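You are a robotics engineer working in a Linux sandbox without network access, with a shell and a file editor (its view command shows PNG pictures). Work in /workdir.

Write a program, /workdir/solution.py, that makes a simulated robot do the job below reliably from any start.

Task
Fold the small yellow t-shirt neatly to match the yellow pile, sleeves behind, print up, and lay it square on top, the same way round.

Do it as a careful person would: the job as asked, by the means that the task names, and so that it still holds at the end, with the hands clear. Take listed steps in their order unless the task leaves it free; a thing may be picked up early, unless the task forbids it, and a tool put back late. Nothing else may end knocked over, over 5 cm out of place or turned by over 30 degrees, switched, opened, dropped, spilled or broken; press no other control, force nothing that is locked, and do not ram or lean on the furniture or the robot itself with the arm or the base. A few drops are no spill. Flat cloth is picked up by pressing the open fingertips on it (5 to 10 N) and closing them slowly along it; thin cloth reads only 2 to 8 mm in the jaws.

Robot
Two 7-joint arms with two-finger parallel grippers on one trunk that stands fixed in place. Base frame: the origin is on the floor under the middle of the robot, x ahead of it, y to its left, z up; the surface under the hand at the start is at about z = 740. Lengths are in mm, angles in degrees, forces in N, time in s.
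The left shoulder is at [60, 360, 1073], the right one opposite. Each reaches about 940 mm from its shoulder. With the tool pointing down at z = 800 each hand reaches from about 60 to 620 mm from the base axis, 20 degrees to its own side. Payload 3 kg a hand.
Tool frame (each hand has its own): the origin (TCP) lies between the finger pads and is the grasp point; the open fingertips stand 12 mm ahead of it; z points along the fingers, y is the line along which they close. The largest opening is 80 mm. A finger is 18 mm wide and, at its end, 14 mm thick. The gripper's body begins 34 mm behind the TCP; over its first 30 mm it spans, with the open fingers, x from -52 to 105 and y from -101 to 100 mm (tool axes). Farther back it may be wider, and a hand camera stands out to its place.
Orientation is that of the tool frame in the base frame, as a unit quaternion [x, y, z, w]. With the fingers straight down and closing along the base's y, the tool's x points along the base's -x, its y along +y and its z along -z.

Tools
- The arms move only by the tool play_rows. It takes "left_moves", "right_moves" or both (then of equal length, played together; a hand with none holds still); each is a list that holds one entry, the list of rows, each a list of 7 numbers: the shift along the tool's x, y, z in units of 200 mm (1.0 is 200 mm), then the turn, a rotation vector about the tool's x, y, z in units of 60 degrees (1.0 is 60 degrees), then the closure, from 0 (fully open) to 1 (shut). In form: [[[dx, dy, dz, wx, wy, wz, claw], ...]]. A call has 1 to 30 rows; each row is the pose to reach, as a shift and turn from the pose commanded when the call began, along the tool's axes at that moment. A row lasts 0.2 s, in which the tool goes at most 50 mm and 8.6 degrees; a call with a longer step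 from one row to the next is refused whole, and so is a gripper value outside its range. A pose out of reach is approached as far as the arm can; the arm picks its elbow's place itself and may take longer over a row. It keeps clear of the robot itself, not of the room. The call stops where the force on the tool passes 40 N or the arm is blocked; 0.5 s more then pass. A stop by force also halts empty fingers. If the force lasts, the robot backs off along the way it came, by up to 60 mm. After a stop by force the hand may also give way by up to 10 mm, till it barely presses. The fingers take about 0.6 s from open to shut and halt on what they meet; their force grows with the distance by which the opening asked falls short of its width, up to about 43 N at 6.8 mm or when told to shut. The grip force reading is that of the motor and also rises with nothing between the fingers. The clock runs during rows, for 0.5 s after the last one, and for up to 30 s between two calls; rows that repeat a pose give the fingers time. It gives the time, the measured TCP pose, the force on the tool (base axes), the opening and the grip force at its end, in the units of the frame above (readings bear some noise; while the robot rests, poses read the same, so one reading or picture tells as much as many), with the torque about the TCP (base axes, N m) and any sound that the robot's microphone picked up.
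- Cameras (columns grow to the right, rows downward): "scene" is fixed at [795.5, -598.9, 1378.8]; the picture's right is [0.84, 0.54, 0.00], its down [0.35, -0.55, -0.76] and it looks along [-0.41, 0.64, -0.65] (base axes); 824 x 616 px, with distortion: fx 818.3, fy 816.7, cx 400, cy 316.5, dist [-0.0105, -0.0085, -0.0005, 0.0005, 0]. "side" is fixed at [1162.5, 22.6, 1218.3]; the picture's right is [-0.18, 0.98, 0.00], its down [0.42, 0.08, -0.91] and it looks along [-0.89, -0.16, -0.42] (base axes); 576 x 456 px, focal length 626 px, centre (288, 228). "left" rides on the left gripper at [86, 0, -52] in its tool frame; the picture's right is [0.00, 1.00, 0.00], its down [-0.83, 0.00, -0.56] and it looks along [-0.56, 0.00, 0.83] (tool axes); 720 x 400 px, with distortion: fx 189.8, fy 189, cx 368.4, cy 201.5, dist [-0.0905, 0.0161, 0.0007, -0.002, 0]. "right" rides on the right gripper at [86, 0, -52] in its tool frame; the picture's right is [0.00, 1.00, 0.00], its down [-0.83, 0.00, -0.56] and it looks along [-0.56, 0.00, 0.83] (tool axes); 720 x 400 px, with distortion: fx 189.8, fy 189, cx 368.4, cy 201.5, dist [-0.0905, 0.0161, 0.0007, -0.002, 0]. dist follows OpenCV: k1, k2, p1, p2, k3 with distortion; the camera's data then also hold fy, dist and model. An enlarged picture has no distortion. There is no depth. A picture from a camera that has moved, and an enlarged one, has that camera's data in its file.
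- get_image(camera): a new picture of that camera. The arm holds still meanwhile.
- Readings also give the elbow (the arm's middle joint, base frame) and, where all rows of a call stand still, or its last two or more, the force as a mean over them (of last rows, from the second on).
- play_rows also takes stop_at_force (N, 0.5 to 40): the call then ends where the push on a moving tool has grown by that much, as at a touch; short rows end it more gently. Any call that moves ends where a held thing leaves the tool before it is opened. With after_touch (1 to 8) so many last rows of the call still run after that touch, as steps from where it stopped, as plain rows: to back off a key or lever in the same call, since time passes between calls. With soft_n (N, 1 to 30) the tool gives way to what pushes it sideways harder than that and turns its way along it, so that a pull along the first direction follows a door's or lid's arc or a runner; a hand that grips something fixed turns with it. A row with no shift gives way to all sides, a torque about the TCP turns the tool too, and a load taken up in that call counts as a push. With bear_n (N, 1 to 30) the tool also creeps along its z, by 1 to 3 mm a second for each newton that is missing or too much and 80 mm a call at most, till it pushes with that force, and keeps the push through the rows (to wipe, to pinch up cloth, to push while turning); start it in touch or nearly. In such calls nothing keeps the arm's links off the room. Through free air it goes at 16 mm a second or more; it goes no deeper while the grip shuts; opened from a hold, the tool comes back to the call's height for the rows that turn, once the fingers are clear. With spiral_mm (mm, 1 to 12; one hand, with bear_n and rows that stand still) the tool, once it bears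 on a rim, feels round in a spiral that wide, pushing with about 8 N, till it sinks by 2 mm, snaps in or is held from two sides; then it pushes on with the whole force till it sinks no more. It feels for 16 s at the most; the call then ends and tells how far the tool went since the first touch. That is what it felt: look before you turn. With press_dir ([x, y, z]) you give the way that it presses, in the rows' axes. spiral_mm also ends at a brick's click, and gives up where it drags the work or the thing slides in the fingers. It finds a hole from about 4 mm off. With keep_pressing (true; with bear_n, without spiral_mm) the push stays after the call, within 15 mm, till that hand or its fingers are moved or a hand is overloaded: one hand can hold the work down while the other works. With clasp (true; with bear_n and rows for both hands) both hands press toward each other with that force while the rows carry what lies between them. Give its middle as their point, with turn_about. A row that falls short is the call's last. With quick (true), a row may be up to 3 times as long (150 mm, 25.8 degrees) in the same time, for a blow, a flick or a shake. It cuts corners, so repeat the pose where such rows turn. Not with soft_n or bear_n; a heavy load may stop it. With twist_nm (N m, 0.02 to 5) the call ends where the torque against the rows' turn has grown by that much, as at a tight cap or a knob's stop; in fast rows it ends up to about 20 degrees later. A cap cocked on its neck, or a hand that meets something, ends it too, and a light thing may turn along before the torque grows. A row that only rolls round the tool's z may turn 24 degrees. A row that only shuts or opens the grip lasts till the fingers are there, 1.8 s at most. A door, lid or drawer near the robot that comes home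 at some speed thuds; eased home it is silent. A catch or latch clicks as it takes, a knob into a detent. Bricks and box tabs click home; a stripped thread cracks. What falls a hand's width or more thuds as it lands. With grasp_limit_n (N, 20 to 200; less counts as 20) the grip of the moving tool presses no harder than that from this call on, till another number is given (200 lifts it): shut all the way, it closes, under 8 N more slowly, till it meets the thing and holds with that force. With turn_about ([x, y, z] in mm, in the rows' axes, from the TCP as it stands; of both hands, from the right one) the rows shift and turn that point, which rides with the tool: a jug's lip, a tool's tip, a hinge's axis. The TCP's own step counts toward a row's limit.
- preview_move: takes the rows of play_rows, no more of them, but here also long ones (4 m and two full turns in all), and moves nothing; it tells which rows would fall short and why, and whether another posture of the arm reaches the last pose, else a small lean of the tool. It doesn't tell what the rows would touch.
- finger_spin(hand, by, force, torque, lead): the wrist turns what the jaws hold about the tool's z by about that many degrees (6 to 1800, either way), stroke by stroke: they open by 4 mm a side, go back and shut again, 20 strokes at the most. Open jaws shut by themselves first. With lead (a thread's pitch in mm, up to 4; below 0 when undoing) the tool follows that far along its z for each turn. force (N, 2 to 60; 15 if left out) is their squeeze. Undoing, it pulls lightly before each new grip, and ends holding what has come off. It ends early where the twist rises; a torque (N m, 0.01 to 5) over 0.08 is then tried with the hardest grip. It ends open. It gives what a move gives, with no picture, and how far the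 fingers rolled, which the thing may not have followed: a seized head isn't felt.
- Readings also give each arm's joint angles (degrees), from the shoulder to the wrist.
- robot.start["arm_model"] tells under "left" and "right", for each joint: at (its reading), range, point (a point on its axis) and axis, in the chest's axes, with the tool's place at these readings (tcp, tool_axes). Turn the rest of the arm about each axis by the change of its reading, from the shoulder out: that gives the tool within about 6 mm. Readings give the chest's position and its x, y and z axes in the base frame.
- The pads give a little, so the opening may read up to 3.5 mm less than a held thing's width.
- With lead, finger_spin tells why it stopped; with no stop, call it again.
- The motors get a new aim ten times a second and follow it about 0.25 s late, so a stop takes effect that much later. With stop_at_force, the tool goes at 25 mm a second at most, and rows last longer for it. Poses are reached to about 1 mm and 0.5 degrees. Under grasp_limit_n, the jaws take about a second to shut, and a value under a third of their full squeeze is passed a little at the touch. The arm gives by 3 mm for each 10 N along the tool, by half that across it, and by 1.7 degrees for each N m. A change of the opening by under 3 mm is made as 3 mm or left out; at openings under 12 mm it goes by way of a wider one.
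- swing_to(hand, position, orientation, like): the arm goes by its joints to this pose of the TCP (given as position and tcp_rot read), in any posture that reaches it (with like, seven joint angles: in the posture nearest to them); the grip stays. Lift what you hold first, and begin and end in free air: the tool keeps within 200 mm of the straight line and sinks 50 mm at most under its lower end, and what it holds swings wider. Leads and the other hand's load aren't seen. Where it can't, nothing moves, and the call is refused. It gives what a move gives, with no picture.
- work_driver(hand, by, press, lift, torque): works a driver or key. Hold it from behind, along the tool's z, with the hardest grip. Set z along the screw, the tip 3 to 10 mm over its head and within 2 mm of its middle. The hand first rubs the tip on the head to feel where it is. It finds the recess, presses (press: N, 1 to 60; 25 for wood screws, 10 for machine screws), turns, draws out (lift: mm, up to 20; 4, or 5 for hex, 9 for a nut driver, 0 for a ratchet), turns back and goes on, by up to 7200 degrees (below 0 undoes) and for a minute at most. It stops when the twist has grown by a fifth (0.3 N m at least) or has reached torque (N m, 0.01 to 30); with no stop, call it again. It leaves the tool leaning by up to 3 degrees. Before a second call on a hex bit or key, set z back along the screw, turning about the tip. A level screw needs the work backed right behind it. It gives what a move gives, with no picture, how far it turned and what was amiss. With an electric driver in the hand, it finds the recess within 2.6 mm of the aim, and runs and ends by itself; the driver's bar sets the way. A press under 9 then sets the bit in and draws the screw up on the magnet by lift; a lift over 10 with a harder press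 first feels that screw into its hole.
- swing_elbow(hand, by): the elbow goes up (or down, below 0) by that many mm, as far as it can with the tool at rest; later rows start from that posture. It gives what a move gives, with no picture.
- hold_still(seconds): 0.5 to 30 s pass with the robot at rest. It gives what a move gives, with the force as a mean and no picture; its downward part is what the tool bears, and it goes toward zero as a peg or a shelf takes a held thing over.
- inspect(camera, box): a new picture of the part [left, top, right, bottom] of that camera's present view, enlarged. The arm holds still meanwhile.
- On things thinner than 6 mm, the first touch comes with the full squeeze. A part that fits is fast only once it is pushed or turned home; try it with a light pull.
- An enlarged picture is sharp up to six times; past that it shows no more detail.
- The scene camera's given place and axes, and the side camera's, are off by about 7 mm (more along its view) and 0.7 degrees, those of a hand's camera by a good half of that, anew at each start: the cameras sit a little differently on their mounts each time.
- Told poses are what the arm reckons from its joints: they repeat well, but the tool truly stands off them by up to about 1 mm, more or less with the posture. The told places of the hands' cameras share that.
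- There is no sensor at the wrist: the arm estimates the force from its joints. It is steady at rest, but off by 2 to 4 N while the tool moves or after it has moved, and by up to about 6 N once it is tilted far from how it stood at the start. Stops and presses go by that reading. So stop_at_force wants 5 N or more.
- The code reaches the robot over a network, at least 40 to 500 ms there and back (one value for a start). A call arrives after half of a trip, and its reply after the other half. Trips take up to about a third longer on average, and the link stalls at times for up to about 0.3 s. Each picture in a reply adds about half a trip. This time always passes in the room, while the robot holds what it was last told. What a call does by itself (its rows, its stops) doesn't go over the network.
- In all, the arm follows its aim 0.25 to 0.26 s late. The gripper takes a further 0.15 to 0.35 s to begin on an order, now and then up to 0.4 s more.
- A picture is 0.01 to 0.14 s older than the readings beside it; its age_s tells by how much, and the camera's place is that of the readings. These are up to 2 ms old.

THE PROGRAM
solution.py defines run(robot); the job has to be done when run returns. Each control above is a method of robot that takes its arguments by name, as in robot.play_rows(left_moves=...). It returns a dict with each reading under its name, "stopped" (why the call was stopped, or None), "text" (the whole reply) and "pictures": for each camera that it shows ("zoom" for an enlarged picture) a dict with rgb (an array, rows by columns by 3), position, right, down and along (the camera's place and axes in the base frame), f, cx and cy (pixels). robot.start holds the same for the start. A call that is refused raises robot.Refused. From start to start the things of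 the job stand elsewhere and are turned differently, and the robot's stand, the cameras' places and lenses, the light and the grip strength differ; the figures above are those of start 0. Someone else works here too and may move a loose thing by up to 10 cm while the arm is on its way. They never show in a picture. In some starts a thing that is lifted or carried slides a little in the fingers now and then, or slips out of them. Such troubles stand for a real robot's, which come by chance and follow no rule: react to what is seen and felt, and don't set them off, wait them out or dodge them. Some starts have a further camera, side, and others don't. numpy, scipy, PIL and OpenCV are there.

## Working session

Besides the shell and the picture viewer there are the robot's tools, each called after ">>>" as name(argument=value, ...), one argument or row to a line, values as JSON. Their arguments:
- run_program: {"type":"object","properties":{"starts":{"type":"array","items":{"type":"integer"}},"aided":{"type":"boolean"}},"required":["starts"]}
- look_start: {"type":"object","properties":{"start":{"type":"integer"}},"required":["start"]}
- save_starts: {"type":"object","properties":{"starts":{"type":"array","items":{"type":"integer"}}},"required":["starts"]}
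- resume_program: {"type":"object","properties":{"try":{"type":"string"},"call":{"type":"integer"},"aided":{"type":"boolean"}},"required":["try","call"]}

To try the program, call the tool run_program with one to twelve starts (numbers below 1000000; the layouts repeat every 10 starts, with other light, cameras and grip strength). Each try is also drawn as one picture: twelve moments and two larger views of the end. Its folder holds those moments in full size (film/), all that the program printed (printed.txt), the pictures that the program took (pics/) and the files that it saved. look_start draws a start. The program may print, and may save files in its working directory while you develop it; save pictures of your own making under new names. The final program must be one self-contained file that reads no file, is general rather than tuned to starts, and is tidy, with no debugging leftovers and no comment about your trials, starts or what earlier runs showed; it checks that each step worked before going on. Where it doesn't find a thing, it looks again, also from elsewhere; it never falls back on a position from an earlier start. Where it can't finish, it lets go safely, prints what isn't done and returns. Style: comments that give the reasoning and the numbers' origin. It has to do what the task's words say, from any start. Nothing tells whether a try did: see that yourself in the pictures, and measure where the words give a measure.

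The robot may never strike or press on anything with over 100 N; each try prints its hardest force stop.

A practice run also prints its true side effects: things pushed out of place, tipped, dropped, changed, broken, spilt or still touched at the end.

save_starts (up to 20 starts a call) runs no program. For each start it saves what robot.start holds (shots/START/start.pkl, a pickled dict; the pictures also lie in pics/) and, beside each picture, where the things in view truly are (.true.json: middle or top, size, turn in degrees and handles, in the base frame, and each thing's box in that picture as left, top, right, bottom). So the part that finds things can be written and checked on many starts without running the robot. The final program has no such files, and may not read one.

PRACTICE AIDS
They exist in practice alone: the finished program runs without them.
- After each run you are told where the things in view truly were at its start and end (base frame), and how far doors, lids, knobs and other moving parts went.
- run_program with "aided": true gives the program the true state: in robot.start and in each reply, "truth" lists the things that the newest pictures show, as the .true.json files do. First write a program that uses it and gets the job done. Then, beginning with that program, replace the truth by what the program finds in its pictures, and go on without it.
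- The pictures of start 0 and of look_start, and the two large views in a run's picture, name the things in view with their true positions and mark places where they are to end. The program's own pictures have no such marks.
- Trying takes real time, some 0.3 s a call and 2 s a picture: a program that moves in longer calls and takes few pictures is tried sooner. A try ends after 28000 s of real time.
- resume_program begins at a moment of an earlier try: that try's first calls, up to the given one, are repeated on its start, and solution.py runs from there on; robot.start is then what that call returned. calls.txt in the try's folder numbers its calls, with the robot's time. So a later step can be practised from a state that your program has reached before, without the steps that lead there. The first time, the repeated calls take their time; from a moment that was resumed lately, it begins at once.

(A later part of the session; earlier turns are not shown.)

```bash
cd /workdir; sed -n 420,850p dev/main.py
```

```text
            ways = self.approach(goals, fresh)
            if floor > LAYER:
                self.move(**ways)
                for hand in stances:
                    self.feel_down(hand, touch[hand])
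            else:
                for hand in stances:
                    ways[hand] += [to(height=touch[hand] + above) for above in (44, 8, 0)]
                # At 12 mm a row an unseen thing under the fingers is met with less than 100 N.
                self.move((48, 48, 40, 12, 8), **ways)
            # The arm gives by 0.3 mm for each N.
            level = {hand: self.height(hand) + np.clip(0.3 * (self.reading[hand + '_wrist_force'][2] - 7), -1.5, 8)
                     for hand in stances}
            self.move((16,), **{hand: [to(height=level[hand]), to(gap=0), to(height=level[hand] + 15)] for hand in stances})
            self.holding |= {hand for hand in stances if self.has_cloth(hand)}
            stances = {hand: stance for hand, stance in stances.items() if hand not in self.holding}
            if not stances:
                return
            log('EMPTY', stances)  #D
        raise Mishap('the fingers closed on nothing')

    def rise(self, hand):
        """Way point that clears the things on the table before the hand travels."""
        return to(height=max(self.height(hand), 150))

    def release(self, hand):
        self.move(**{hand: [to(height=min(self.height(hand), 90)), to(gap=70), to(height=150)]})

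    def picture(self, hand, places, height):
        """An enlarged picture of these places; the box comes from the camera's stated lens."""
        away = np.asarray(places) - self.place(hand)
        rays = np.column_stack([away.real, away.imag, np.full(len(away), height - self.height(hand))])
        rays = (rays @ self.axes[hand] - CAMERA_AT) @ CAMERA_AXES.T
        rays = rays[:, :2] / np.maximum(rays[:, 2:], 30)
        r2 = np.minimum((rays ** 2).sum(1, keepdims=True), 6)
        pixels = [368, 201] + 190 * rays * (1 - 0.09 * r2 + 0.016 * r2 ** 2)
        box = [*np.clip(pixels.min(0), 0, [680, 360]), *np.clip(pixels.max(0), 40, [720, 400])]
        reply = self.robot.inspect(camera=hand, box=[int(v) for v in box])
        self.truth = ([t for t in reply.get('truth') or [] if 'small' in t['name']] or [None])[0]  #D
        if self.truth: log('   truth', {k: v for k, v in self.truth.items() if k in ('own_corners', 'neck', 'lies_open', 'top_z')})  #D
        return reply['pictures']['zoom']


# ---------------------------------------------------------------------------- seeing

# One side of the shirt as it lies: the frame's v points to it, and flaw tells by how many mm
# its outline is off that of a flat shirt.
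Side = namedtuple('Side', 'sleeve hem frame flaw')


class Top:
    """A hand camera's picture laid out on a level plane, as seen from straight above."""

    def __init__(self, picture, middle, half, height=4, mm=1.5):
        self.picture, self.height, self.mm, self.corner = picture, height, mm, middle + half * (1 + 1j)
        ticks = mm * np.arange(int(2 * half / mm))
        self.places = self.corner - ticks[:, None] - 1j * ticks
        self.camera, self.camera_height = complex(*picture['position'][:2]), picture['position'][2] - TABLE
        away = self.places - self.camera
        rays = np.dstack([away.real, away.imag, np.full(away.shape, height - self.camera_height)])
        depth = np.maximum(rays @ picture['along'], 1)
        x, y = rays @ picture['right'] / depth, rays @ picture['down'] / depth
        r2 = np.minimum(x * x + y * y, 7)
        k1, k2 = (0, 0) if picture.get('dist') is None else picture['dist'][:2]
        scale = 1 + k1 * r2 + k2 * r2 ** 2
        column = picture['cx'] + picture['f'] * x * scale - 0.5
        row = picture['cy'] + picture.get('fy', picture['f']) * y * scale - 0.5
        rows, columns = picture['rgb'].shape[:2]
        own_hand = (y > 0.58) | ((y > 0.2) & (np.abs(x) > 0.25) & (np.abs(x) < 0.45 + 1.3 * (y - 0.2)))
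        self.seen = (r2 < 6) & ~own_hand & (column > 0) & (column < columns - 1) & (row > 0) & (row < rows - 1)
        rgb = cv2.remap(picture['rgb'], column.astype(np.float32), row.astype(np.float32), cv2.INTER_LINEAR)
        self.draw = rgb.copy()  #D
        self.rgb = cv2.GaussianBlur(rgb.astype(np.float32), (0, 0), 0.8)
        # Colours as shares of the brightness, which shade leaves alone.  The shirt's yellow
        # reads about 0.28 and wood 0.13; the print's red reads about 0.35.
        r, g, b = np.moveaxis(self.rgb / (self.rgb.sum(2, keepdims=True) + 20), 2, 0)
        self.red = (r - g > 0.2) & (g > b)
        self.yellow = (np.minimum(r, g) - b > 0.19) | self.red

    def index(self, places):
        offset = (self.corner - np.asarray(places)) / self.mm
        return np.array([offset.real, offset.imag])

    def read(self, field, places):
        places = np.asarray(places)
        return ndimage.map_coordinates(np.asarray(field, np.float32), self.index(places.ravel()),
                                       order=1, mode='nearest').reshape(places.shape)

    def outside(self, mask):
        """Distance from a region, below zero within it."""
        return self.mm * (ndimage.distance_transform_edt(~mask) - ndimage.distance_transform_edt(mask))

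    def filled(self, corners):
        mask = np.zeros(self.places.shape, np.uint8)
        return cv2.fillPoly(mask, [self.index(corners)[::-1].T.round().astype(np.int32)], 1) > 0

    def blobs(self, mask, least):
        """The connected parts of a region that are larger than `least` mm2, largest first."""
        labels, _ = ndimage.label(mask)
        areas = np.bincount(labels.ravel())[1:] * self.mm ** 2
        return [labels == k + 1 for k in np.argsort(-areas) if areas[k] > least]

    def cloth(self, without=False):
        """The largest piece of yellow cloth with its print, or None."""
        blobs = self.blobs(ndimage.binary_opening(self.yellow & ~np.asarray(without)), 5000)
        return ndimage.binary_fill_holes(blobs[0]) if blobs else None

    def bands(self, within=True):
        """The print's red lines, each as a frame whose v runs along the lettering."""
        frames = []
        for blob in self.blobs(ndimage.binary_closing(self.red & within, iterations=int(6 / self.mm) + 1), 700):
            spots = self.places[blob]
            spread = ((spots - spots.mean()) ** 2).mean()
            frames.append(Frame(spots.mean(), 1j * unit(np.sqrt(spread))))
        return frames

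    def sides(self, cloth):
        """The sleeves that show with their shoulder and the hem corner under them, across a notch."""
        contour = max(cv2.findContours(cloth.astype(np.uint8), cv2.RETR_EXTERNAL, cv2.CHAIN_APPROX_NONE)[0], key=len)
        rim, outside = self.places[contour[:, 0, 1], contour[:, 0, 0]], self.outside(cloth)
        hull, sides = np.sort(cv2.convexHull(contour, returnPoints=False)[:, 0]), []
        chord = HEM_CORNER - SLEEVE_TIP
        for first, last in zip(hull, np.roll(hull, -1)):
            bay = np.roll(rim, -first)[:(last - first) % len(rim) + 1]
            if not 220 < abs(bay[-1] - bay[0]) < 380:
                continue
            for sleeve, hem in ((bay[0], bay[-1]), (bay[-1], bay[0])):
                line = Frame(sleeve, unit(hem - sleeve), -np.sign(dot(bay.mean() - sleeve, 1j * (hem - sleeve))))
                frame = Frame(line(-SLEEVE_TIP / unit(chord)), line.way(1 / unit(chord)), line.sign)
                notch = np.abs(bay - frame(ARMPIT)).min()
                shoulder = self.read(outside, frame(np.array([35 + 120j, 20 + 70j]))).mean()
                sleeve, hem = (max(rim[np.abs(rim - near) < 70], key=lambda z: dot(z, frame.way(way)))
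                               for near, way in ((sleeve, -0.3 + 1j), (hem, 1 + 1j)))
                flaw = notch + abs(abs(hem - sleeve) - abs(chord)) + max(shoulder, 0)
                if notch < 50: log('   bay', np.round([sleeve, hem]), 'notch', notch, 'shoulder', shoulder, 'flaw', flaw)  #D
                if notch < 50 and shoulder < 25 and flaw < 85:
                    sides.append(Side(sleeve, hem, frame, flaw))
        return sides

    def fit(self, mask, points, guess):
        """Lay points of an outline on a region's rim; gives their frame and how far outside each is."""
        outside = self.outside(mask).astype(np.float32)

        def frame(q):
            return Frame(complex(q[0], q[1]), cis(q[2]), guess.sign)

        def misses(q):
            return self.read(outside, frame(q)(points))

        def slopes(q):
            return np.column_stack([misses(q + step / 2) - misses(q - step / 2) for step in np.eye(3)])

        best = least_squares(misses, [guess.origin.real, guess.origin.imag, deg(guess.axis)], slopes,
                             loss='soft_l1', f_scale=4, x_scale=[4, 4, 1], max_nfev=30)
        return frame(best.x), best.fun
    def px(self, p): return tuple(int(round(v)) for v in self.index(p)[::-1])  #D
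    def mark(self, p, col=(255, 0, 255), r=3): cv2.circle(self.draw, self.px(p), r, col, -1)  #D
    def poly(self, P, col=(255, 0, 255)): [cv2.line(self.draw, self.px(a), self.px(b), col, 1) for a, b in zip(P, np.roll(P, -1))]  #D
    def text(self, s, k=0): cv2.putText(self.draw, s, (4, len(self.draw) - 8 - 18 * k), 0, .55, (255, 255, 255), 2)  #D


def tip(spots, score):
    """The outermost of a cloth's spots by some score, and the direction from it into the cloth."""
    end = spots[np.argmax(score)]
    return end, unit(spots[np.abs(spots - end) < 45].mean() - end)


def edges(local, u):
    """Where a cloth, given by its spots in a frame, ends to both sides at one u."""
    across = local.imag[np.abs(local.real - u) < 8]
    if len(across) < 20:
        raise Mishap('the shirt is not where it was laid')
    return np.percentile(across, [0.5, 99.5])


def folded_shirt(top):
    """Find a folded shirt by its red line and its outline; gives its frame and the misfit."""
    cloth, found = ndimage.binary_fill_holes(top.yellow), [(None, np.inf)]
    for band in top.bands():
        # The print lies toward the fold, which tells the collar's end from the other.
        for axis in (band.axis, -band.axis):
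            frame, misses = top.fit(cloth, along_outline(FOLDED, 8), Frame(band.origin - PILE_BAND * axis, axis))
            found.append((frame, np.abs(misses).mean() + 0.2 * abs(frame(PILE_BAND) - band.origin)))
    return min(found, key=lambda f: f[1])


# ---------------------------------------------------------------------------- planning

def laying(grips, far, cut=0, short=0):
    """Stops by which two hands lay down what hangs from them, sinking as fast as they travel along v.

    The grips and the v of the cloth's `far` end are given as they will lie; the lower hand arrives
    first, and waits.  Beginning late by `cut` crumples that much; `short` leaves that much in the air.
    """
    start, (low, high) = far - 30 + cut, np.sort(grips.imag)
    stops = [Stop(grips.real + 1j * start, grips.imag - far + 60, speed=48)]
    for v in np.unique(np.clip([start, low - 70, low, high - 70, high], start, high - short)):
        remaining = np.maximum(grips.imag - v, 0)
        heights = np.interp(remaining, [0, 70, high - start], [28, 65, min(high - far + 10, high - start)])
        stops.append(Stop(grips - 1j * remaining, heights, -1j * np.interp(remaining, [0, 140], [20, 0]),
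                          speed=34 if len(stops) == 2 else 25))
    return stops


def turning(grips, creases, short=0):
    """Stops that take the grips over to their mirror images, in an arc too flat to drag the rest."""
    radius = grips.imag - creases - 2
    return [Stop(clipped(grips + 1j * radius * (a.real - 1), most=grips.imag.max() - short),
                 28 + 0.62 * radius * a.imag, -20j * a.real, speed=28) for a in cis(np.arange(30, 181, 30))]


def leaving(stop):
    """Stops that let go and slip the lower fingers out from under the cloth's end."""
    beyond = stop.places - 30 * unit(stop.lean)
    return [stop._replace(gap=44), Stop(beyond, stop.heights + 4, stop.lean, 44), Stop(beyond, np.full(2, 150), 0, 44, 48)]


def wall(excess, scale):
    """A cost that is 1 at a limit and grows e-fold with each `scale` past it."""
    return np.exp(np.minimum(excess / scale, 40))


def carry_cost(hand, place, height):
    # The reach with as much lean as the height allows, less 20 mm.
    radius, limit = np.abs(place - SHOULDER[hand]), np.interp(height, [15, 100, 330, 560], [810, 855, 900, 860])
    # A leaning hand must keep off the feet of both arms.
    return wall(radius - limit, 12) + wall(325 - radius, 12) + wall(245 - np.abs(place - SHOULDER[OTHER[hand]]), 12)


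def clash_cost(places, heights=(15, 15), leans=(0, 0)):
    """The arms want 25 mm between them, and seen from above they must not cross."""
    room = clearance(*zip(places, heights, leans))
    cost = wall(25 - room, 11) + 0.3 * wall(25 - room, 80)
    for hand, own, other in zip(HANDS, places, places[::-1]):
        local = (own - other) / unit(other - SHOULDER[OTHER[hand]])
        cost += wall(np.minimum(-local.real - 60, 60 - SIDE[hand] * local.imag), 15)
    return cost


def aloft_cost(places, heights, leans=(0, 0)):
    return sum(map(carry_cost, HANDS, places, heights)) + clash_cost(places, heights, leans)


# Where and how two hands lay the shirt down; the mark lets a plan that failed be known again.
Plan = namedtuple('Plan', 'cost hand frame stops short mark')


class Room:
    """A map of the table and of what stands on it, and what it costs to use its places."""

    def __init__(self, tops, pile, pile_height, earlier=None):
        self.map, self.last_plan, self.failed_plans = tops[0], None, earlier.failed_plans if earlier else []
        bare, seen = [self.bare_table(top, pile) for top in tops], np.sum([top.seen for top in tops], axis=0)
        # What lies off the table's plane shifts from picture to picture, so most must agree.
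        agreed = np.sum([b | top.yellow & top.seen for b, top in zip(bare, tops)], axis=0) > 0.7 * seen
        bare, shirt = np.any(bare, axis=0), np.any([top.yellow for top in tops], axis=0)
        surface = self.map.blobs(ndimage.binary_opening(agreed, iterations=3), 0)[0]
        # A shirt that lies spread out can hide a whole end of the table, which doesn't move.
        spots = np.concatenate([self.map.places[surface], pile(FOLDED), earlier.corners if earlier else []])
        self.corners = cv2.convexHull(np.float32(np.column_stack([spots.real, spots.imag])))[:, 0] @ [1, 1j]
        table = self.map.filled(self.corners)
        # A thing is what no picture shows as bare table, save the shirts and their shadows.
        things = table & (seen > 0) & ~bare
        things = ndimage.binary_opening(things & (self.map.outside(shirt) > 25), iterations=2)
        self.to_edge, self.to_things = -self.map.outside(table), self.map.outside(things)
        self.put_pile(pile, pile_height)

    @staticmethod
    def bare_table(top, pile):
        """What has the colour that prevails round the pile, at 0.55 to 1.35 times its brightness."""
        colour = np.median(top.rgb[top.seen & ~top.yellow & (np.abs(top.places - pile(-100 - 200j)) < 260)], axis=0)
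        ratio = np.log((top.rgb + 5) / (colour + 5))
        return top.seen & (np.ptp(ratio, axis=2) < 0.09) & (ratio.mean(2) > -0.6) & (ratio.mean(2) < 0.3)

    def put_pile(self, pile, height):
        self.pile, self.pile_height = pile, height
        self.to_pile = to_pile = self.map.outside(self.map.filled(pile(FOLDED * 1.09)))
        # Cloth may at need hang over the edge or touch the pile, but must keep off other things.
        self.for_cloth = sum(weight * np.logaddexp(0, (margin - distance) / 12) for distance, margin, weight in
                             ((self.to_edge, 5, 3), (to_pile, 10, 4), (self.to_things, 20, 10)))
        # Fingers reach 45 from the TCP; the hand's body clears the pile, but not taller things.
        self.for_hand = (wall(35 - self.to_edge, 15) + wall(50 - to_pile, 12) + 0.5 / (1 + wall(to_pile - 100, 15))
                         + wall(85 - self.to_things, 18))

    def cloth_cost(self, places):
        return np.mean([self.map.read(self.for_cloth, p) for p in places], axis=0)

    def low_cost(self, place):
        return self.map.read(self.for_hand, place)

    def pile_cost(self, place, yaw, lean):
        """For the fingers or the rim of the hand's body, 47 above their tips, coming down on the pile."""
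        total, tilt = 0, cis(np.abs(lean))
        for offset, rise in [(z, 0) for z in (42j, -42j)] + [(z, 47) for z in (100j, -100j, 30 + 90j, 30 - 90j, 52, -105)]:
            offset = offset * cis(yaw)
            height = rise and rise * tilt.real + dot(offset, unit(lean)) * tilt.imag
            total += (np.clip(1 - self.map.read(self.to_pile, place + offset) / 12, 0, 2)
                      * np.clip((self.pile_height + 2 - height) / 5, 0, 1))
        return total

    def pinch_cost(self, hand, place, closing=None):
        """A hand can lean out to reach 70 farther, but only about the line along which it closes."""
        away = place - SHOULDER[hand]
        share = 0.7 if closing is None else np.abs((unit(away) / closing).imag)
        return wall(np.abs(away) - 770 - 65 * share, 12) + wall(330 - np.abs(away), 12) + self.low_cost(place)

    def pair_cost(self, places, closing=None):
        return sum(self.pinch_cost(hand, place, closing) for hand, place in zip(HANDS, places)) + clash_cost(places)

    def waist_cost(self, places):
        """Two hands close together lean apart with their cameras outward, 105 from the fingers."""
        total, leans = 0, [-APART * SIDE[hand] * unit(places[0] - places[1]) for hand in HANDS]
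        for hand, place, lean in zip(HANDS, places, leans):
            total += self.low_cost(place) + wall(overstretch(hand, place, 15, lean) + 8, 12)
            total += wall(25 - self.map.read(self.to_pile, place - 105 * unit(lean)), 12)
        return total + clash_cost(places, leans=leans)

    def way_cost(self, frame, hand, stops):
        """For stops given in a frame, with this hand's place first."""
        total, order = 0, slice(None, None, SIDE[hand])
        for stop in stops:
            places, heights = [frame(z) for z in stop.places[order]], stop.heights[order]
            total += aloft_cost(places, heights, [frame.way(lean) for lean in np.full(2, stop.lean)[order]])
            total += sum(self.low_cost(place) for place, height in zip(places, heights) if height < 70)
        return total

    def page_cost(self, frame, hand):
        """For turning a shirt that lies on its print into a strip, and taking this across its middle."""
        middle = -2j * crease_at(WAIST)
        waist = [frame(WAIST + middle) + side * 62j * frame.axis for side in (-1, 1)]
        strip = [frame(u + middle + v) for u in (0, 130, 270, 400) for v in (-85j, 85j)]
        end = turning(CREASES - 18j, -CREASES.imag)[-1]
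        return self.way_cost(frame, hand, [end]) + self.waist_cost(waist) + self.cloth_cost(strip)

    def cheapest(self, kind, cost):
        """The place and direction with the least cost: a coarse search, then a fine one round it.

        Plans like one that has ended in a mishap cost more, so that it isn't simply repeated.
        """
        grid = self.map.places[::6, ::6][self.to_edge[::6, ::6] > -60]
        places, directions = grid[np.abs(grid - 60) < 950], cis(np.arange(0, 360, 12))
        for _ in range(2):
            places, directions = (a.ravel() for a in np.meshgrid(places, directions))
            costs = cost(places, directions) + sum(
                1.5 * np.exp(-np.abs(places - place) / 100 - 3 * np.abs(directions - direction))
                for failed, place, direction in self.failed_plans if failed == kind)
            place, direction = places[costs.argmin()], directions[costs.argmin()]
            ticks = np.arange(-36, 37, 6)
            places, directions = place + ticks[:, None] + 1j * ticks, direction * cis(np.arange(-12, 13, 2))
        return float(costs.min()), place, direction

    def plan_trail(self, hand, start):
        """Where one hand ends trailing the shirt, and which way, for the other to take its tail."""
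        other, order = OTHER[hand], slice(None, None, SIDE[hand])

        def cost(end, way):
            total = carry_cost(hand, end - 480 * way, 520) + carry_cost(hand, end - 240 * way, 270) + carry_cost(hand, end, 90)
            total += np.minimum(self.low_cost(end - 30 * way), 2) + 0.001 * np.abs(end - 480 * way - start)
            total += self.cloth_cost([end - way * (back + side) for back in (80, 200, 320, 460) for side in (50j, -50j)])
            total += np.minimum(*[self.pinch_cost(h, end - 230 * way) for h in HANDS]) / 2
            for tail in (end - 370 * way, end - 440 * way):
                total += self.pinch_cost(other, tail) / 2
            return total + clash_cost((end, end - 370 * way)[order], (90, 150)[order])
        total, *plan = self.cheapest(hand, cost)
        self.last_plan = (hand, *plan)
        log('trail', hand, total, plan[0], deg(plan[1]))  #D
        return plan

    def plan_lay(self, hand, signs, grips, shape, sequel, savings):
        """Where to lay down a shape that hangs from two grips, the first of them in this hand.

        `sequel` gives the cost of what comes next from the frame in which it will lie.  Where the
        arms can't reach far enough, one of the savings (cut, short) shortens their way.
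        """
        far, high, plans = shape.imag.min(), grips.imag.max(), []
        for cut, short in savings:
            penalty, stops = (cut + short) / 40, laying(grips, far, cut, short)
            if plans and min(plans)[0] < penalty + 1:
                break
            for sign in signs:
                def cost(place, axis):
                    frame = Frame(place - 200 * axis, axis, sign)
                    return (penalty + self.cloth_cost([frame(z) for z in clipped(shape, far + cut, high - short)])
                            + self.way_cost(frame, hand, [stops[0], stops[-1]]) + sequel(frame))

                kind = len(shape), hand, sign
                total, place, axis = self.cheapest(kind, cost)
                plans.append((total, len(plans), Plan(total, hand, Frame(place - 200 * axis, axis, sign), stops, short,
                                                      (kind, place, axis))))
        log('  plans', hand, signs, [round(p[0], 1) for p in plans])  #D
        return min(plans)[2]

    def plan_drape(self, hand, sign):
        """Where to lay a shirt that hangs from one crease on its print, to turn it like a page."""
        return self.plan_lay(hand, [sign], CREASES - 18j, ONE_SIDE_IN,
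                             lambda frame: self.page_cost(frame, hand), [(0, 0), (0, 110), (40, 110)])

    def plan_side(self, hand, sign):
        """Where to lay a shirt that hangs from one side on its print, to turn that side in."""
        elsewhere, end = self.plan_drape(hand, sign).cost + 1, turning(SIDE_GRIPS, crease_at(SIDE_GRIPS.real))[-1]

        def sequel(frame):
            places = [frame(z) for z in CREASES][::SIDE[hand]]
            return (self.way_cost(frame, hand, [end]) + self.pair_cost(places, frame.way(1j))
                    + np.minimum(self.page_cost(frame, hand), elsewhere))
        return self.plan_lay(hand, [sign], SIDE_GRIPS, ONE_SIDE_IN, sequel, [(0, 0), (50, 0), (50, 60), (100, 85)])


# ---------------------------------------------------------------------------- the job

class Job:
    def __init__(self, robot):
        self.robot, self.arms = robot, Arms(robot)
        self.room, self.shirt, self.let_go_at, self.stacked = None, None, [], False

    # -- looking

    def snap(self, hand, target, half, height=4):
        picture = self.arms.picture(hand, target + half * cis(np.arange(0, 360, 30)), height)
        top = Top(picture, target, half + 60, height, 1.5 if half > 200 else 1)
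        if self.arms.truth: [top.mark(complex(*c[:2]), col) for c, col in zip(self.arms.truth['own_corners'] + [self.arms.truth['neck']], [(255, 0, 0)] * 2 + [(0, 0, 255)] * 2 + [(0, 255, 0)])]  #D
        return top

    def look(self, target, half, camera_height, height=4, hand=None):
        """Look with the nearer hand, while the other one keeps out of the picture."""
        hand = hand or min(HANDS, key=lambda h: abs(target - SHOULDER[h]))
        self.arms.move(**self.arms.approach({OTHER[hand]: parked(OTHER[hand]), hand: viewing(hand, target, camera_height)}))
        return self.snap(hand, target, half, height)

    def pile_in(self, top, margin):
        """The part of a view that the pile covers, from its foot to its top."""
```

```bash
cd /workdir; sed -n 850,1273p dev/main.py
```

```text
        """The part of a view that the pile covers, from its foot to its top."""
        rise = (self.room.pile_height - top.height) / (top.camera_height - top.height)
        covered = False
        for places in (top.places, top.places + rise * (top.camera - top.places)):
            local = self.room.pile.local(places)
            covered |= (np.abs(local.real) < PILE_LENGTH / 2 + margin) & (np.abs(local.imag) < PILE_WIDTH / 2 + margin)
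        return covered

    def shirt_in(self, top):
        pile = self.pile_in(top, -25) & top.seen
        if (pile & ~ndimage.binary_fill_holes(top.yellow | ~top.seen)).sum() * top.mm ** 2 > 6000:
            save('moved', top.draw)  #D
            raise Mishap('the pile has been moved')
        cloth = top.cloth(without=self.pile_in(top, 20))
        if cloth is None:
            save('lost', top.draw)  #D
            raise Mishap('the shirt is not where it was expected')
        self.shirt = top.places[cloth].mean()
        return cloth

    def find_pile(self, near):
        """Look straight down on the pile.  The height at which its outline fits is its height."""
        picture = self.look(near, 190, 400, 2 * LAYER).picture
        # A shirt is widest halfway up its thickness.
        tops = [Top(picture, near, 250, (layers - 0.5) * LAYER, 2) for layers in range(2, 6)]
        (pile, miss), top = min(((folded_shirt(top), top) for top in tops), key=lambda f: f[0][1] + f[1].height / 30)
        log('pile', *((pile.origin, deg(pile.axis)) if pile else ()), miss, top.height)  #D
        if pile: top.poly(pile(FOLDED)); save('pile', top.draw)  #D
        if miss > 8:
            raise Mishap('the pile is not to be seen')
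        return pile, top.height + LAYER / 2

    def survey(self, shift):
        """Map the table from both hands' cameras, and find the pile and the shirt."""
        arms, pictures = self.arms, []
        for target in (480, 760):
            order = sorted(HANDS, key=lambda hand: SIDE[hand] * arms.place(hand).imag)
            arms.move(**arms.approach({hand: viewing(hand, target + shift + 250j * SIDE[hand], 520) for hand in order}))
            pictures += [self.robot.get_image(camera=hand)['pictures'][hand] for hand in HANDS]
        pile, miss = min((folded_shirt(Top(p, 550, 600, 2 * LAYER, 2.5)) for p in pictures), key=lambda f: f[1])
        log('survey', miss)  #D
        if miss > 14:
            if self.room is None:
                raise Mishap('the pile is not to be seen')
            pile, height = self.room.pile, self.room.pile_height
        else:
            pile, height = self.find_pile(pile.origin)
        self.room = Room([Top(p, 650 + 150j, 850, 0, 5) for p in pictures], pile, height, self.room)
        m = self.room.map; m.draw[self.room.to_things < 0] = (255, 0, 0); m.draw[abs(self.room.to_edge) < 6] = (0, 255, 0); m.poly(pile(FOLDED)); save('room', m.draw)  #D
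        found = []
        for top in (Top(p, 600, 700, 30, 4) for p in pictures):
            cloth = top.cloth(without=self.pile_in(top, 20) | (self.room.map.read(self.room.to_edge, top.places) < -100))
            if cloth is not None:
                found.append(top.places[cloth].mean())
        self.shirt = complex(np.median(np.real(found)), np.median(np.imag(found))) if found else pile.origin
        return bool(found)

    # -- handling

    def stance(self, hand, place, closing, slack=0, turn=0, lean=0):
        """Yaw and lean for a pinch that closes within `slack` degrees of a direction.

        Both fingertips must touch, so the hand leans about the closing line only: by 18
        degrees with the camera going down, by 35 with it going up.  `turn` is still to come.
        """
        off, flip, pitch = np.meshgrid(np.linspace(-slack, slack, 9), 180 * np.arange(-2, 4), np.arange(-18, 36))
        yaws = deg(closing) - 90 + flip + off
        leans = -pitch * cis(yaws)
        cost = (6 * np.maximum(overstretch(hand, place, 13, leans), 0) + np.abs(leans - lean) + np.abs(off)
                + 0.15 * np.abs(yaws - self.arms.yaw(hand)) + 9 * np.abs(allowed_yaw(hand, place, yaws) - yaws)
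                + np.abs(allowed_yaw(hand, place, yaws + turn) - yaws - turn) + 60 * self.room.pile_cost(place, yaws, leans))
        return place, yaws.flat[cost.argmin()], leans.flat[cost.argmin()]

    def pair_cost(self, hand, places, closing=None):
        return self.room.pair_cost(places[::SIDE[hand]], closing)

    def pinch_pair(self, hand, places, closing, slack=0):
        """Pinch two places, the first of them with this hand."""
        left, right = places[::SIDE[hand]]
        self.arms.pinch({h: self.stance(h, place, closing, slack, deg(1j / (left - right)), -8 * SIDE[h] * unit(left - right))
                         for h, place in zip(HANDS, (left, right))}, 48)

    def play(self, frame, hand, stops, lift=True):
        """Lead the hands through stops given in a frame, after lifting the shirt to the first one."""
        order, way = slice(None, None, SIDE[hand]), []
        for stop in stops:
            places = frame(stop.places)
            # Leaning by 20 degrees, a hand's body comes lower than the pile's top.
            share = np.interp(self.room.map.read(self.room.to_pile, places), [100, 130], [0.4, 1])
            way.append(stop._replace(places=places[order], heights=stop.heights[order], lean=(share * frame.way(stop.lean))[order]))
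        if lift:
            held, first = np.array([self.arms.place(h) for h in HANDS]), way[0]
            spread = first.places - first.places.mean()
            over = held.mean() + 0.3 * (self.shirt - held.mean()) + spread * unit(3 * unit((held[0] - held[1]) / spread[0]) + 1)
            way.insert(0, Stop(over, first.heights - 0.4 * first.heights.max(), speed=45))
        self.arms.carry(way, loose=int(lift))
        self.let_go_at = way[-1].places

    def follow(self, plan, more):
        log('lay', plan.cost, plan.hand, plan.frame(200), deg(plan.frame.axis), plan.frame.sign, 'start v', plan.stops[0].places[0].imag, 'short', plan.short)  #D
        self.room.last_plan = plan.mark
        stops = plan.stops + more
        self.play(plan.frame, plan.hand, stops + leaving(stops[-1]))

    # -- opening the shirt out

    def take_heap(self):
        """Take a little cloth from the top of the heap, which stands about 100 high."""
        top = self.look(self.shirt, 220, 420, 60)
        cloth = self.shirt_in(top)
        place = top.places.flat[top.outside(cloth).argmin()]
        top.mark(place); save('heap', top.draw)  #D
        hand = min(HANDS, key=lambda h: abs(place - SHOULDER[h]))
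        _, yaw, lean = self.stance(hand, place, 1j * unit(place - SHOULDER[hand]))
        ways = self.arms.approach({OTHER[hand]: parked(OTHER[hand]), hand: to(place, 150, yaw, lean, 56)})
        ways[hand] += [to(height=70), to(gap=0), to(height=95)]
        self.arms.move((48, 48, 25), **ways)
        if self.arms.has_cloth(hand):
            self.arms.holding.add(hand)

    def take_from_pile(self):
        pile = self.room.pile
        hand = min(HANDS, key=lambda h: abs(pile.origin - SHOULDER[h]))
        outward = unit(pile.origin - SHOULDER[hand])
        self.arms.pinch({hand: (pile(-40), deg(outward), 0)}, 60, self.room.pile_height)
        self.shirt = pile.origin

    def take_corner(self, top, cloth):
        """Take a corner that sticks out and can be pinched; not one that was just held to no avail."""
        spots = top.places[cloth][::5]
        merit = np.abs(spots - spots.mean()) / 25 - sum(6 / (1 + wall(np.abs(spots - z) - 110, 20)) for z in self.let_go_at)
        hand, cost = min(((hand, self.room.pinch_cost(hand, spots) - merit) for hand in HANDS), key=lambda o: o[1].min())
        end, inward = tip(spots, -cost)
        log('corner', hand, end); top.mark(end, (0, 255, 255), 5); save('corner', top.draw)  #D
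        self.take_tip(hand, end, inward)

    def take_tip(self, hand, end, inward):
        if self.room.pinch_cost(hand, end + 22 * inward) > 3 * FEASIBLE:
            raise Mishap('no hand can pinch the shirt where it lies')
        self.arms.pinch({hand: self.stance(hand, end + 22 * inward, inward, 60)}, 60)

    def trail(self, hand):
        """Let the shirt hang from one hand, trail it onto the table and give a view of its tail."""
        arms, other = self.arms, OTHER[hand]
        end, way = self.room.plan_trail(hand, self.shirt)
        start, target = end - 480 * way, end - 330 * way
        # Jaws that close along the way leave the cloth free to lie down on either face.
        yaw = min(deg(way) + np.arange(-270, 271, 180), key=lambda y: abs(y - deg(end - SHOULDER[hand])))
        over = arms.place(hand) + 0.6 * (self.shirt - arms.place(hand))
        over = SHOULDER[hand] + unit(over - SHOULDER[hand]) * np.clip(abs(over - SHOULDER[hand]), 380, 830)
        if other in arms.holding:
            arms.release(other)
        arms.move(**arms.approach({other: parked(other)}), **{
            hand: [to(), to(arms.place(hand) + 0.3 * (over - arms.place(hand)), max(arms.height(hand), 200)),
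                   to(over, 560, (yaw + arms.yaw(hand)) / 2, 0)]})
        arms.move((48, 48, 44), **{hand: [to(start, 530, yaw), to(end - 70 * way, 90), to(end)],
                                   other: [to(), viewing(other, target - 100 * way, 480), viewing(other, target - 50 * way, 480)]})
        return self.snap(other, target, 260)

    def take_ends(self):
        """Hand the shirt on from tail to tail, until the hands hold its longest stretch."""
        arms, room = self.arms, self.room
        for turn in range(5):
            hand = min(arms.holding)
            top = self.trail(hand)
            spots, held = top.places[self.shirt_in(top)], arms.place(hand)
            hindrance = np.minimum(*[room.pinch_cost(h, spots) for h in HANDS])
            end, inward = tip(spots, np.abs(spots - held) - 8 * np.maximum(hindrance - 2 * FEASIBLE, 0))
            length, self.shirt = abs(end - held), (end + held) / 2
            log('TAIL', turn, length); top.mark(end); top.text('%.0f' % length); save('tail', top.draw)  #D
            costs = {h: room.pinch_cost(h, end + 22 * inward) + (h == hand) for h in HANDS}
            # From a sleeve to the far hem corner is 500; the grip and the rise to the hand use
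            # up about 40 of that, and a tail that has landed in a bunch up to 70 more.
            if (length > 390 - 60 * (turn > 2) and costs[OTHER[hand]] < 2 * FEASIBLE
                    and clash_cost((held, end)[::SIDE[hand]], (90, 15)[::SIDE[hand]]) < FEASIBLE):
                self.take_tip(OTHER[hand], end, inward)
                return length
            arms.release(hand)
            self.take_tip(min(HANDS, key=costs.get), end, inward)
        raise Mishap("the shirt doesn't hang free")

    def lay_by_ends(self, length):
        """Laid by its longest stretch, the shirt shows a sleeve 300 deep, beside the held hem corner."""
        half = 0.48 * min(length, 460)

        def sequel(frame):
            costs = [np.minimum(*[self.pair_cost(hand, [frame(200 + s * 100 - 280j), frame(200 + s * (half - 10))])
                                  for hand in HANDS]) for s in (1, -1)]
            return np.minimum(*costs) + 0.4 * np.minimum(np.maximum(*costs), FEASIBLE)

        shape = 200 + np.array([-half, 0, half, 160 - 150j, -150j, -160 - 150j, 100 - 305j, -100 - 305j])
        plan = self.room.plan_lay('left', [1, -1], shape[[0, 2]], shape, sequel, [(0, 0), (70, 0)])
        self.follow(plan, [])
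        self.shirt = plan.frame(200 - 135j)

    # -- folding

    def fold_side(self, top, cloth):
        """Hang the shirt by a sleeve's tip and the hem corner under it, lay it on its print and
        turn that side in.  Gives the frame in which it should lie, or None if no side is within reach.

        The hand at the hem is held lower, so that the hem hangs plumb and doesn't fold in.
        """
        room, spots, options = self.room, top.places[cloth], []
        for side, hand in ((side, hand) for side in top.sides(cloth) for hand in HANDS):
            places = np.array([end + 20 * tip(spots, -np.abs(spots - end))[1] for end in (side.sleeve, side.hem)])
            cost = self.pair_cost(hand, places)
            log('  side', np.round([side.sleeve, side.hem]), 'flaw', side.flaw, 'cost', cost, hand); top.mark(side.sleeve, (0, 255, 255)); top.mark(side.hem, (255, 255, 255))  #D
            if cost > 2 * FEASIBLE:
                continue
            plan = room.plan_side(hand, -side.frame.sign if top.bands(cloth) else side.frame.sign)
            if plan.cost < 3 * FEASIBLE:
                options.append((cost + plan.cost + side.flaw / 10, places, side, plan))
        save('side', top.draw)  #D
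        if not options:
            return None
        _, places, side, plan = min(options, key=lambda option: option[0])
        self.pinch_pair(plan.hand, places, side.frame.way(1j), 30)
        self.follow(plan, turning(SIDE_GRIPS, crease_at(SIDE_GRIPS.real), plan.short))
        self.shirt = plan.frame(190 - 50j)
        return plan.frame

    def find_crease(self, top, cloth, planned, lenience):
        """If the shirt lies flat with one side turned in: its frame, the crease at the two places
        to take it, and whether the other sleeve lies flat too."""
        points = along_outline(FLAT, 8)
        points = points[points.imag < 62]
        sleeve = (points.imag < -137) & (points.real < 185)
        body = points[~sleeve]
        frame, misses = top.fit(cloth, body[body.real < 400], Frame(planned.origin + top.places[cloth].mean() - planned(185 - 45j), planned.axis, planned.sign))
        misses = np.abs(top.read(top.outside(cloth), frame(points)))
        neck, hem = misses[points.real < 22].mean(), misses[points.real > 400].max()
        seam = misses[(points.real > 185) & (points.real < 390)].max()
        local, us = frame.local(top.places[cloth]), np.arange(50, 351, 50)
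        crease = np.array([edges(local, u)[1] for u in us])
        line = np.poly1d(np.polyfit(us, crease, 1))
        end = np.percentile(local.real[np.abs(local.imag - line(380) + 12) < 8], 99.5)
        ends = np.array([CREASES[0].real, min(end, 402) - 20])
        offset = line(ends) - CREASES.imag
        flaws = neck / 8, seam / 18, hem / 24, np.abs(offset).max() / 15, abs(offset[0] - offset[1]) / 20, np.abs(crease - line(us)).max() / 11
        log('CREASE', 'at', planned.local(frame(200)) - 200, deg(frame.axis / planned.axis) * planned.sign, 'offset', offset, 'flaws', np.array(flaws), 'sleeve', misses[sleeve].max(), 'end', end, crease, 'face up' * len(top.bands(cloth))); top.poly(frame(clipped(FLAT, most=crease_at(FLAT.real)))); top.text(str(offset.round()) + ' %.1f' % max(flaws)); save('crease', top.draw)  #D
        if top.bands(cloth) or max(flaws) > lenience:
            return None
        return frame, ends + 1j * line(ends), misses[sleeve].max() < 35

    def turn_page(self, frame, creases, in_place, sign):
        """Take the shirt by a crease and turn it over its other side, which makes the second crease.

        Where it doesn't lie ready for that, it is first laid on its print anew, in a frame of this sign.
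        Gives the strip's frame.
        """
        room, places, options = self.room, frame(creases - 6j), []
        for hand in HANDS:
            cost = self.pair_cost(hand, places, frame.way(1j))
            if cost < 3 * FEASIBLE:
                plan = room.plan_drape(hand, sign)
                options.append((cost + plan.cost + 1, hand, plan))
                if in_place:
                    options.append((cost + room.page_cost(frame, hand), hand, None))
        log('page', [(round(float(o[0]), 1), o[1], o[2] is None) for o in options])  #D
        if not options:
            raise Mishap("the hands can't take the crease")
        _, hand, plan = min(options, key=lambda option: option[0])
        self.pinch_pair(hand, places, frame.way(1j))
        # Most of the first crease's error is made up for, so that the width comes out right.
        second = -CREASES.imag + 0.8 * (creases.imag - CREASES.imag)
        # The pinch takes up 18 of the cloth.
        stops = turning(creases - 18j, second, plan.short if plan else 0)
        if plan:
            frame = plan.frame
            self.follow(plan, stops)
        else:
            self.play(frame, hand, stops + leaving(stops[-1]), lift=False)
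        strip = Frame(frame(2j * second.mean()), frame.axis, -frame.sign)
        self.shirt = strip(200)
        return strip

    def measure_strip(self, planned):
        """The strip's frame (by its print), its two edges at some u, its print's slant and its flaw."""
        top = self.look(planned(200), 250, 430, 10)
        cloth = self.shirt_in(top)
        spots, bands = top.places[cloth], top.bands(cloth)
        if not bands:
            save('strip', top.draw)  #D
            raise Mishap('the print is not up')
        local, us = planned.local(spots), np.arange(60, 340, 20)
        axis = unit(planned.way(1 + 1j * np.polyfit(us, [edges(local, u).mean() for u in us], 1)[0]))
        frame = Frame(bands[0].origin - BAND * axis, axis, planned.sign)
        local, us = frame.local(spots), np.array([35, 80, 130, WAIST, 290, 365])
        sides = us[:, None] + 1j * np.array([edges(local, u) for u in us])
        slant = planned.sign * deg((bands[0].axis / axis) ** 2) / 2
        excess, ends = np.diff(sides.imag)[:, 0] - 2 * crease_at(us), np.percentile(local.real, [0.1, 99.9])
        flaws = excess.max() / 18, -excess[:4].min() / 18, abs(sides.imag[:3].mean()) / 15, abs(slant) / 9, (ends[1] - 402) / 30
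        log('STRIP', planned.local(frame.origin), deg(axis / planned.axis), 'slant', slant, 'ends', ends, 'sides', sides.imag.T.round().tolist(), 'excess', excess.round(), 'flaws', np.array(flaws)); top.poly(frame(mirrored([-13 + 85j, 402 + 78j]))); top.text(str(excess.round())); save('strip', top.draw)  #D
        return frame, sides, slant, max(flaws)

    def make_strip(self, frame, creases, in_place):
        """Turn the page; while the strip is faulty, keep its better crease and make the other anew."""
        frame, sides, slant, flaw = self.measure_strip(self.turn_page(frame, creases, in_place, frame.sign))
        for lenience in (1, 1.2):
            if flaw < lenience:
                return frame, sides, slant
            distances = np.abs(sides.imag)
            better = np.abs(distances - crease_at(sides.real)).mean(0).argmin()
            frame = Frame(frame.origin, frame.axis, frame.sign * (1 if better else -1))
            creases = CREASES.real + 1j * np.interp(CREASES.real, sides.real[:, 0], distances[:, better])
            frame, sides, slant, flaw = self.measure_strip(self.turn_page(frame, creases, False, -frame.sign))
        if flaw > 1.5:
            raise Mishap("the sides don't fold evenly")
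        return frame, sides, slant

    def stack(self, frame, sides, slant):
        """Take the strip across its middle and trail it onto the pile, hem half under."""
        arms, pile, floor = self.arms, self.room.pile, self.room.pile_height
        # Along the lettering, so that a sheared strip hangs square; 18 in from its edges.
        across = sides[3].imag + [18, -18]
        held = frame(WAIST + 1j * across.mean() + 1j * (across - across.mean()) * cis(slant))[::int(frame.sign)]
        leftward, middle = unit(held[0] - held[1]), held.mean()
        apart = np.array([1, -1]) * abs(held[0] - middle)
        log('waist cost', float(self.room.waist_cost(held)))  #D
        if self.room.waist_cost(held) > 4 * FEASIBLE:
            raise Mishap("the hands can't take the strip")
        # The cameras look outward, where there is room for them.
        arms.pinch({hand: (place, deg(leftward / 1j) - 90 * SIDE[hand], -APART * SIDE[hand] * leftward)
                    for hand, place in zip(HANDS, held)}, 50, 2, fresh=True)
        final = -1j * pile.axis

        def stop(u, height, gap=0, speed=22):
            return Stop(pile(u) + apart * final, floor + height, 0, gap, speed)

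        turned = middle + apart * leftward * (final / leftward) ** 0.25
        self.stacked = True
        arms.carry([Stop(held, 110, speed=35), Stop(turned, floor + 255, speed=35), stop(-125, 262, speed=35)], APART + 4, loose=2)
        self.film()  #D
        arms.carry([stop(-132, 241), stop(-112, 209), stop(0, 103), stop(86, 38), stop(86, 32), stop(86, 32, 45),
                    stop(106, 32, 45), stop(106, 150, 45, 40)], APART)
        self.shirt = pile.origin

    def film(self):  #D
        for cam in ('scene', 'side'):  #D
            if cam in self.robot.start.get('pictures', {}): save(cam, self.robot.get_image(camera=cam)['pictures'][cam]['rgb'])  #D

    def check_stack(self):
        """How far the shirt on the pile is from neat; 1 is as much as may pass."""
        pile = self.room.pile
        top = self.look(pile.origin, 190, 420, self.room.pile_height + 15)
        cloth = top.cloth()
        if cloth is None or not top.bands(cloth):
            return np.inf
        local, band = pile.local(top.places[cloth]), top.bands(cloth)[0]
        ends, sides = np.percentile(local.real, [0.1, 99.9]), np.percentile(local.imag, [0.1, 99.9])
        rims = np.array([edges(local, u) for u in np.arange(-70, 71, 20)])
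        flaws = (np.abs(ends - np.array([-1, 1]) * PILE_LENGTH / 2).max() / 20, np.abs(np.abs(sides) - PILE_WIDTH / 2).max() / 20,
                 abs(np.ptp(ends) - PILE_LENGTH) / 18, abs(np.ptp(sides) - PILE_WIDTH) / 20,
                 np.abs(sides - np.median(rims, axis=0)).max() / 14, abs(pile.local(band.origin).imag - sides.mean()) / 18,
                 abs(deg((band.axis / pile.axis) ** 2)) / 2 / 9)
        log('END', ends, sides, 'size', np.ptp(ends).round(), np.ptp(sides).round(), 'band', np.round(pile.local(band.origin)), 'flaws', np.array(flaws), 'top', self.arms.truth and self.arms.truth['top_z']); top.poly(pile(FOLDED)); top.text('%.0fx%.0f %.1f' % (np.ptp(ends), np.ptp(sides), max(flaws))); save('end', top.draw); self.film()  #D
        return max(flaws)

    # -- the whole

    def attempt(self, number):
        arms, planned, tries = self.arms, None, 0
        if not arms.holding:
            found = self.survey((0, 120j, -120j, -100)[number % 4])
            if self.stacked and not found:
                self.take_from_pile()
            elif number == 0:
                self.take_heap()
        while arms.reading['t'] < TIME_LIMIT:
            if arms.holding:
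                self.lay_by_ends(self.take_ends())
                planned = None
            top = self.look(self.shirt, 320, 520)
            cloth = self.shirt_in(top)
            crease = planned and self.find_crease(top, cloth, planned, 0.8 + 0.2 * min(tries, 4))
            if crease:
                strip = self.make_strip(*crease)
                self.room.put_pile(*self.find_pile(self.room.pile.origin))
                self.stack(*strip)
                if self.check_stack() < 1:
                    return True
                self.take_from_pile()
                continue
            tries += 1
            planned = self.fold_side(top, cloth) if tries % 5 else None
            if not planned:
                self.take_corner(top, cloth)
        return False

    def let_go(self):
        arms = self.arms
        for hand in sorted(arms.holding):
            arms.release(hand)
        order = sorted(HANDS, key=lambda hand: SIDE[hand] * arms.place(hand).imag)
        arms.move(**arms.approach({hand: parked(hand) for hand in order}))

    def recover(self, again):
        """After a mishap a hand that still holds the shirt goes on with it, unless that has just failed."""
        self.arms.take_stock()
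        if self.room and self.room.last_plan:
            self.room.failed_plans.append(self.room.last_plan)
        if again or len(self.arms.holding) == 2:
            try:
                self.let_go()
            except Mishap:
                self.arms.take_stock()


def run(robot):
    job, done, failed_at = Job(robot), False, -np.inf
    for number in range(20):
        try:
            done = job.attempt(number)
        except SystemExit: return  #D
        except Mishap as mishap:
            print('Starting over:', mishap)
            log('MISHAP', mishap)  #D
            job.recover(job.arms.reading['t'] < failed_at + 20)
            failed_at = job.arms.reading['t']
        if done or job.arms.reading['t'] > TIME_LIMIT:
            break
    job.recover(True)
    print('The shirt lies folded on the pile.' if done else 'Not done: the shirt is not folded and on the pile.')
```

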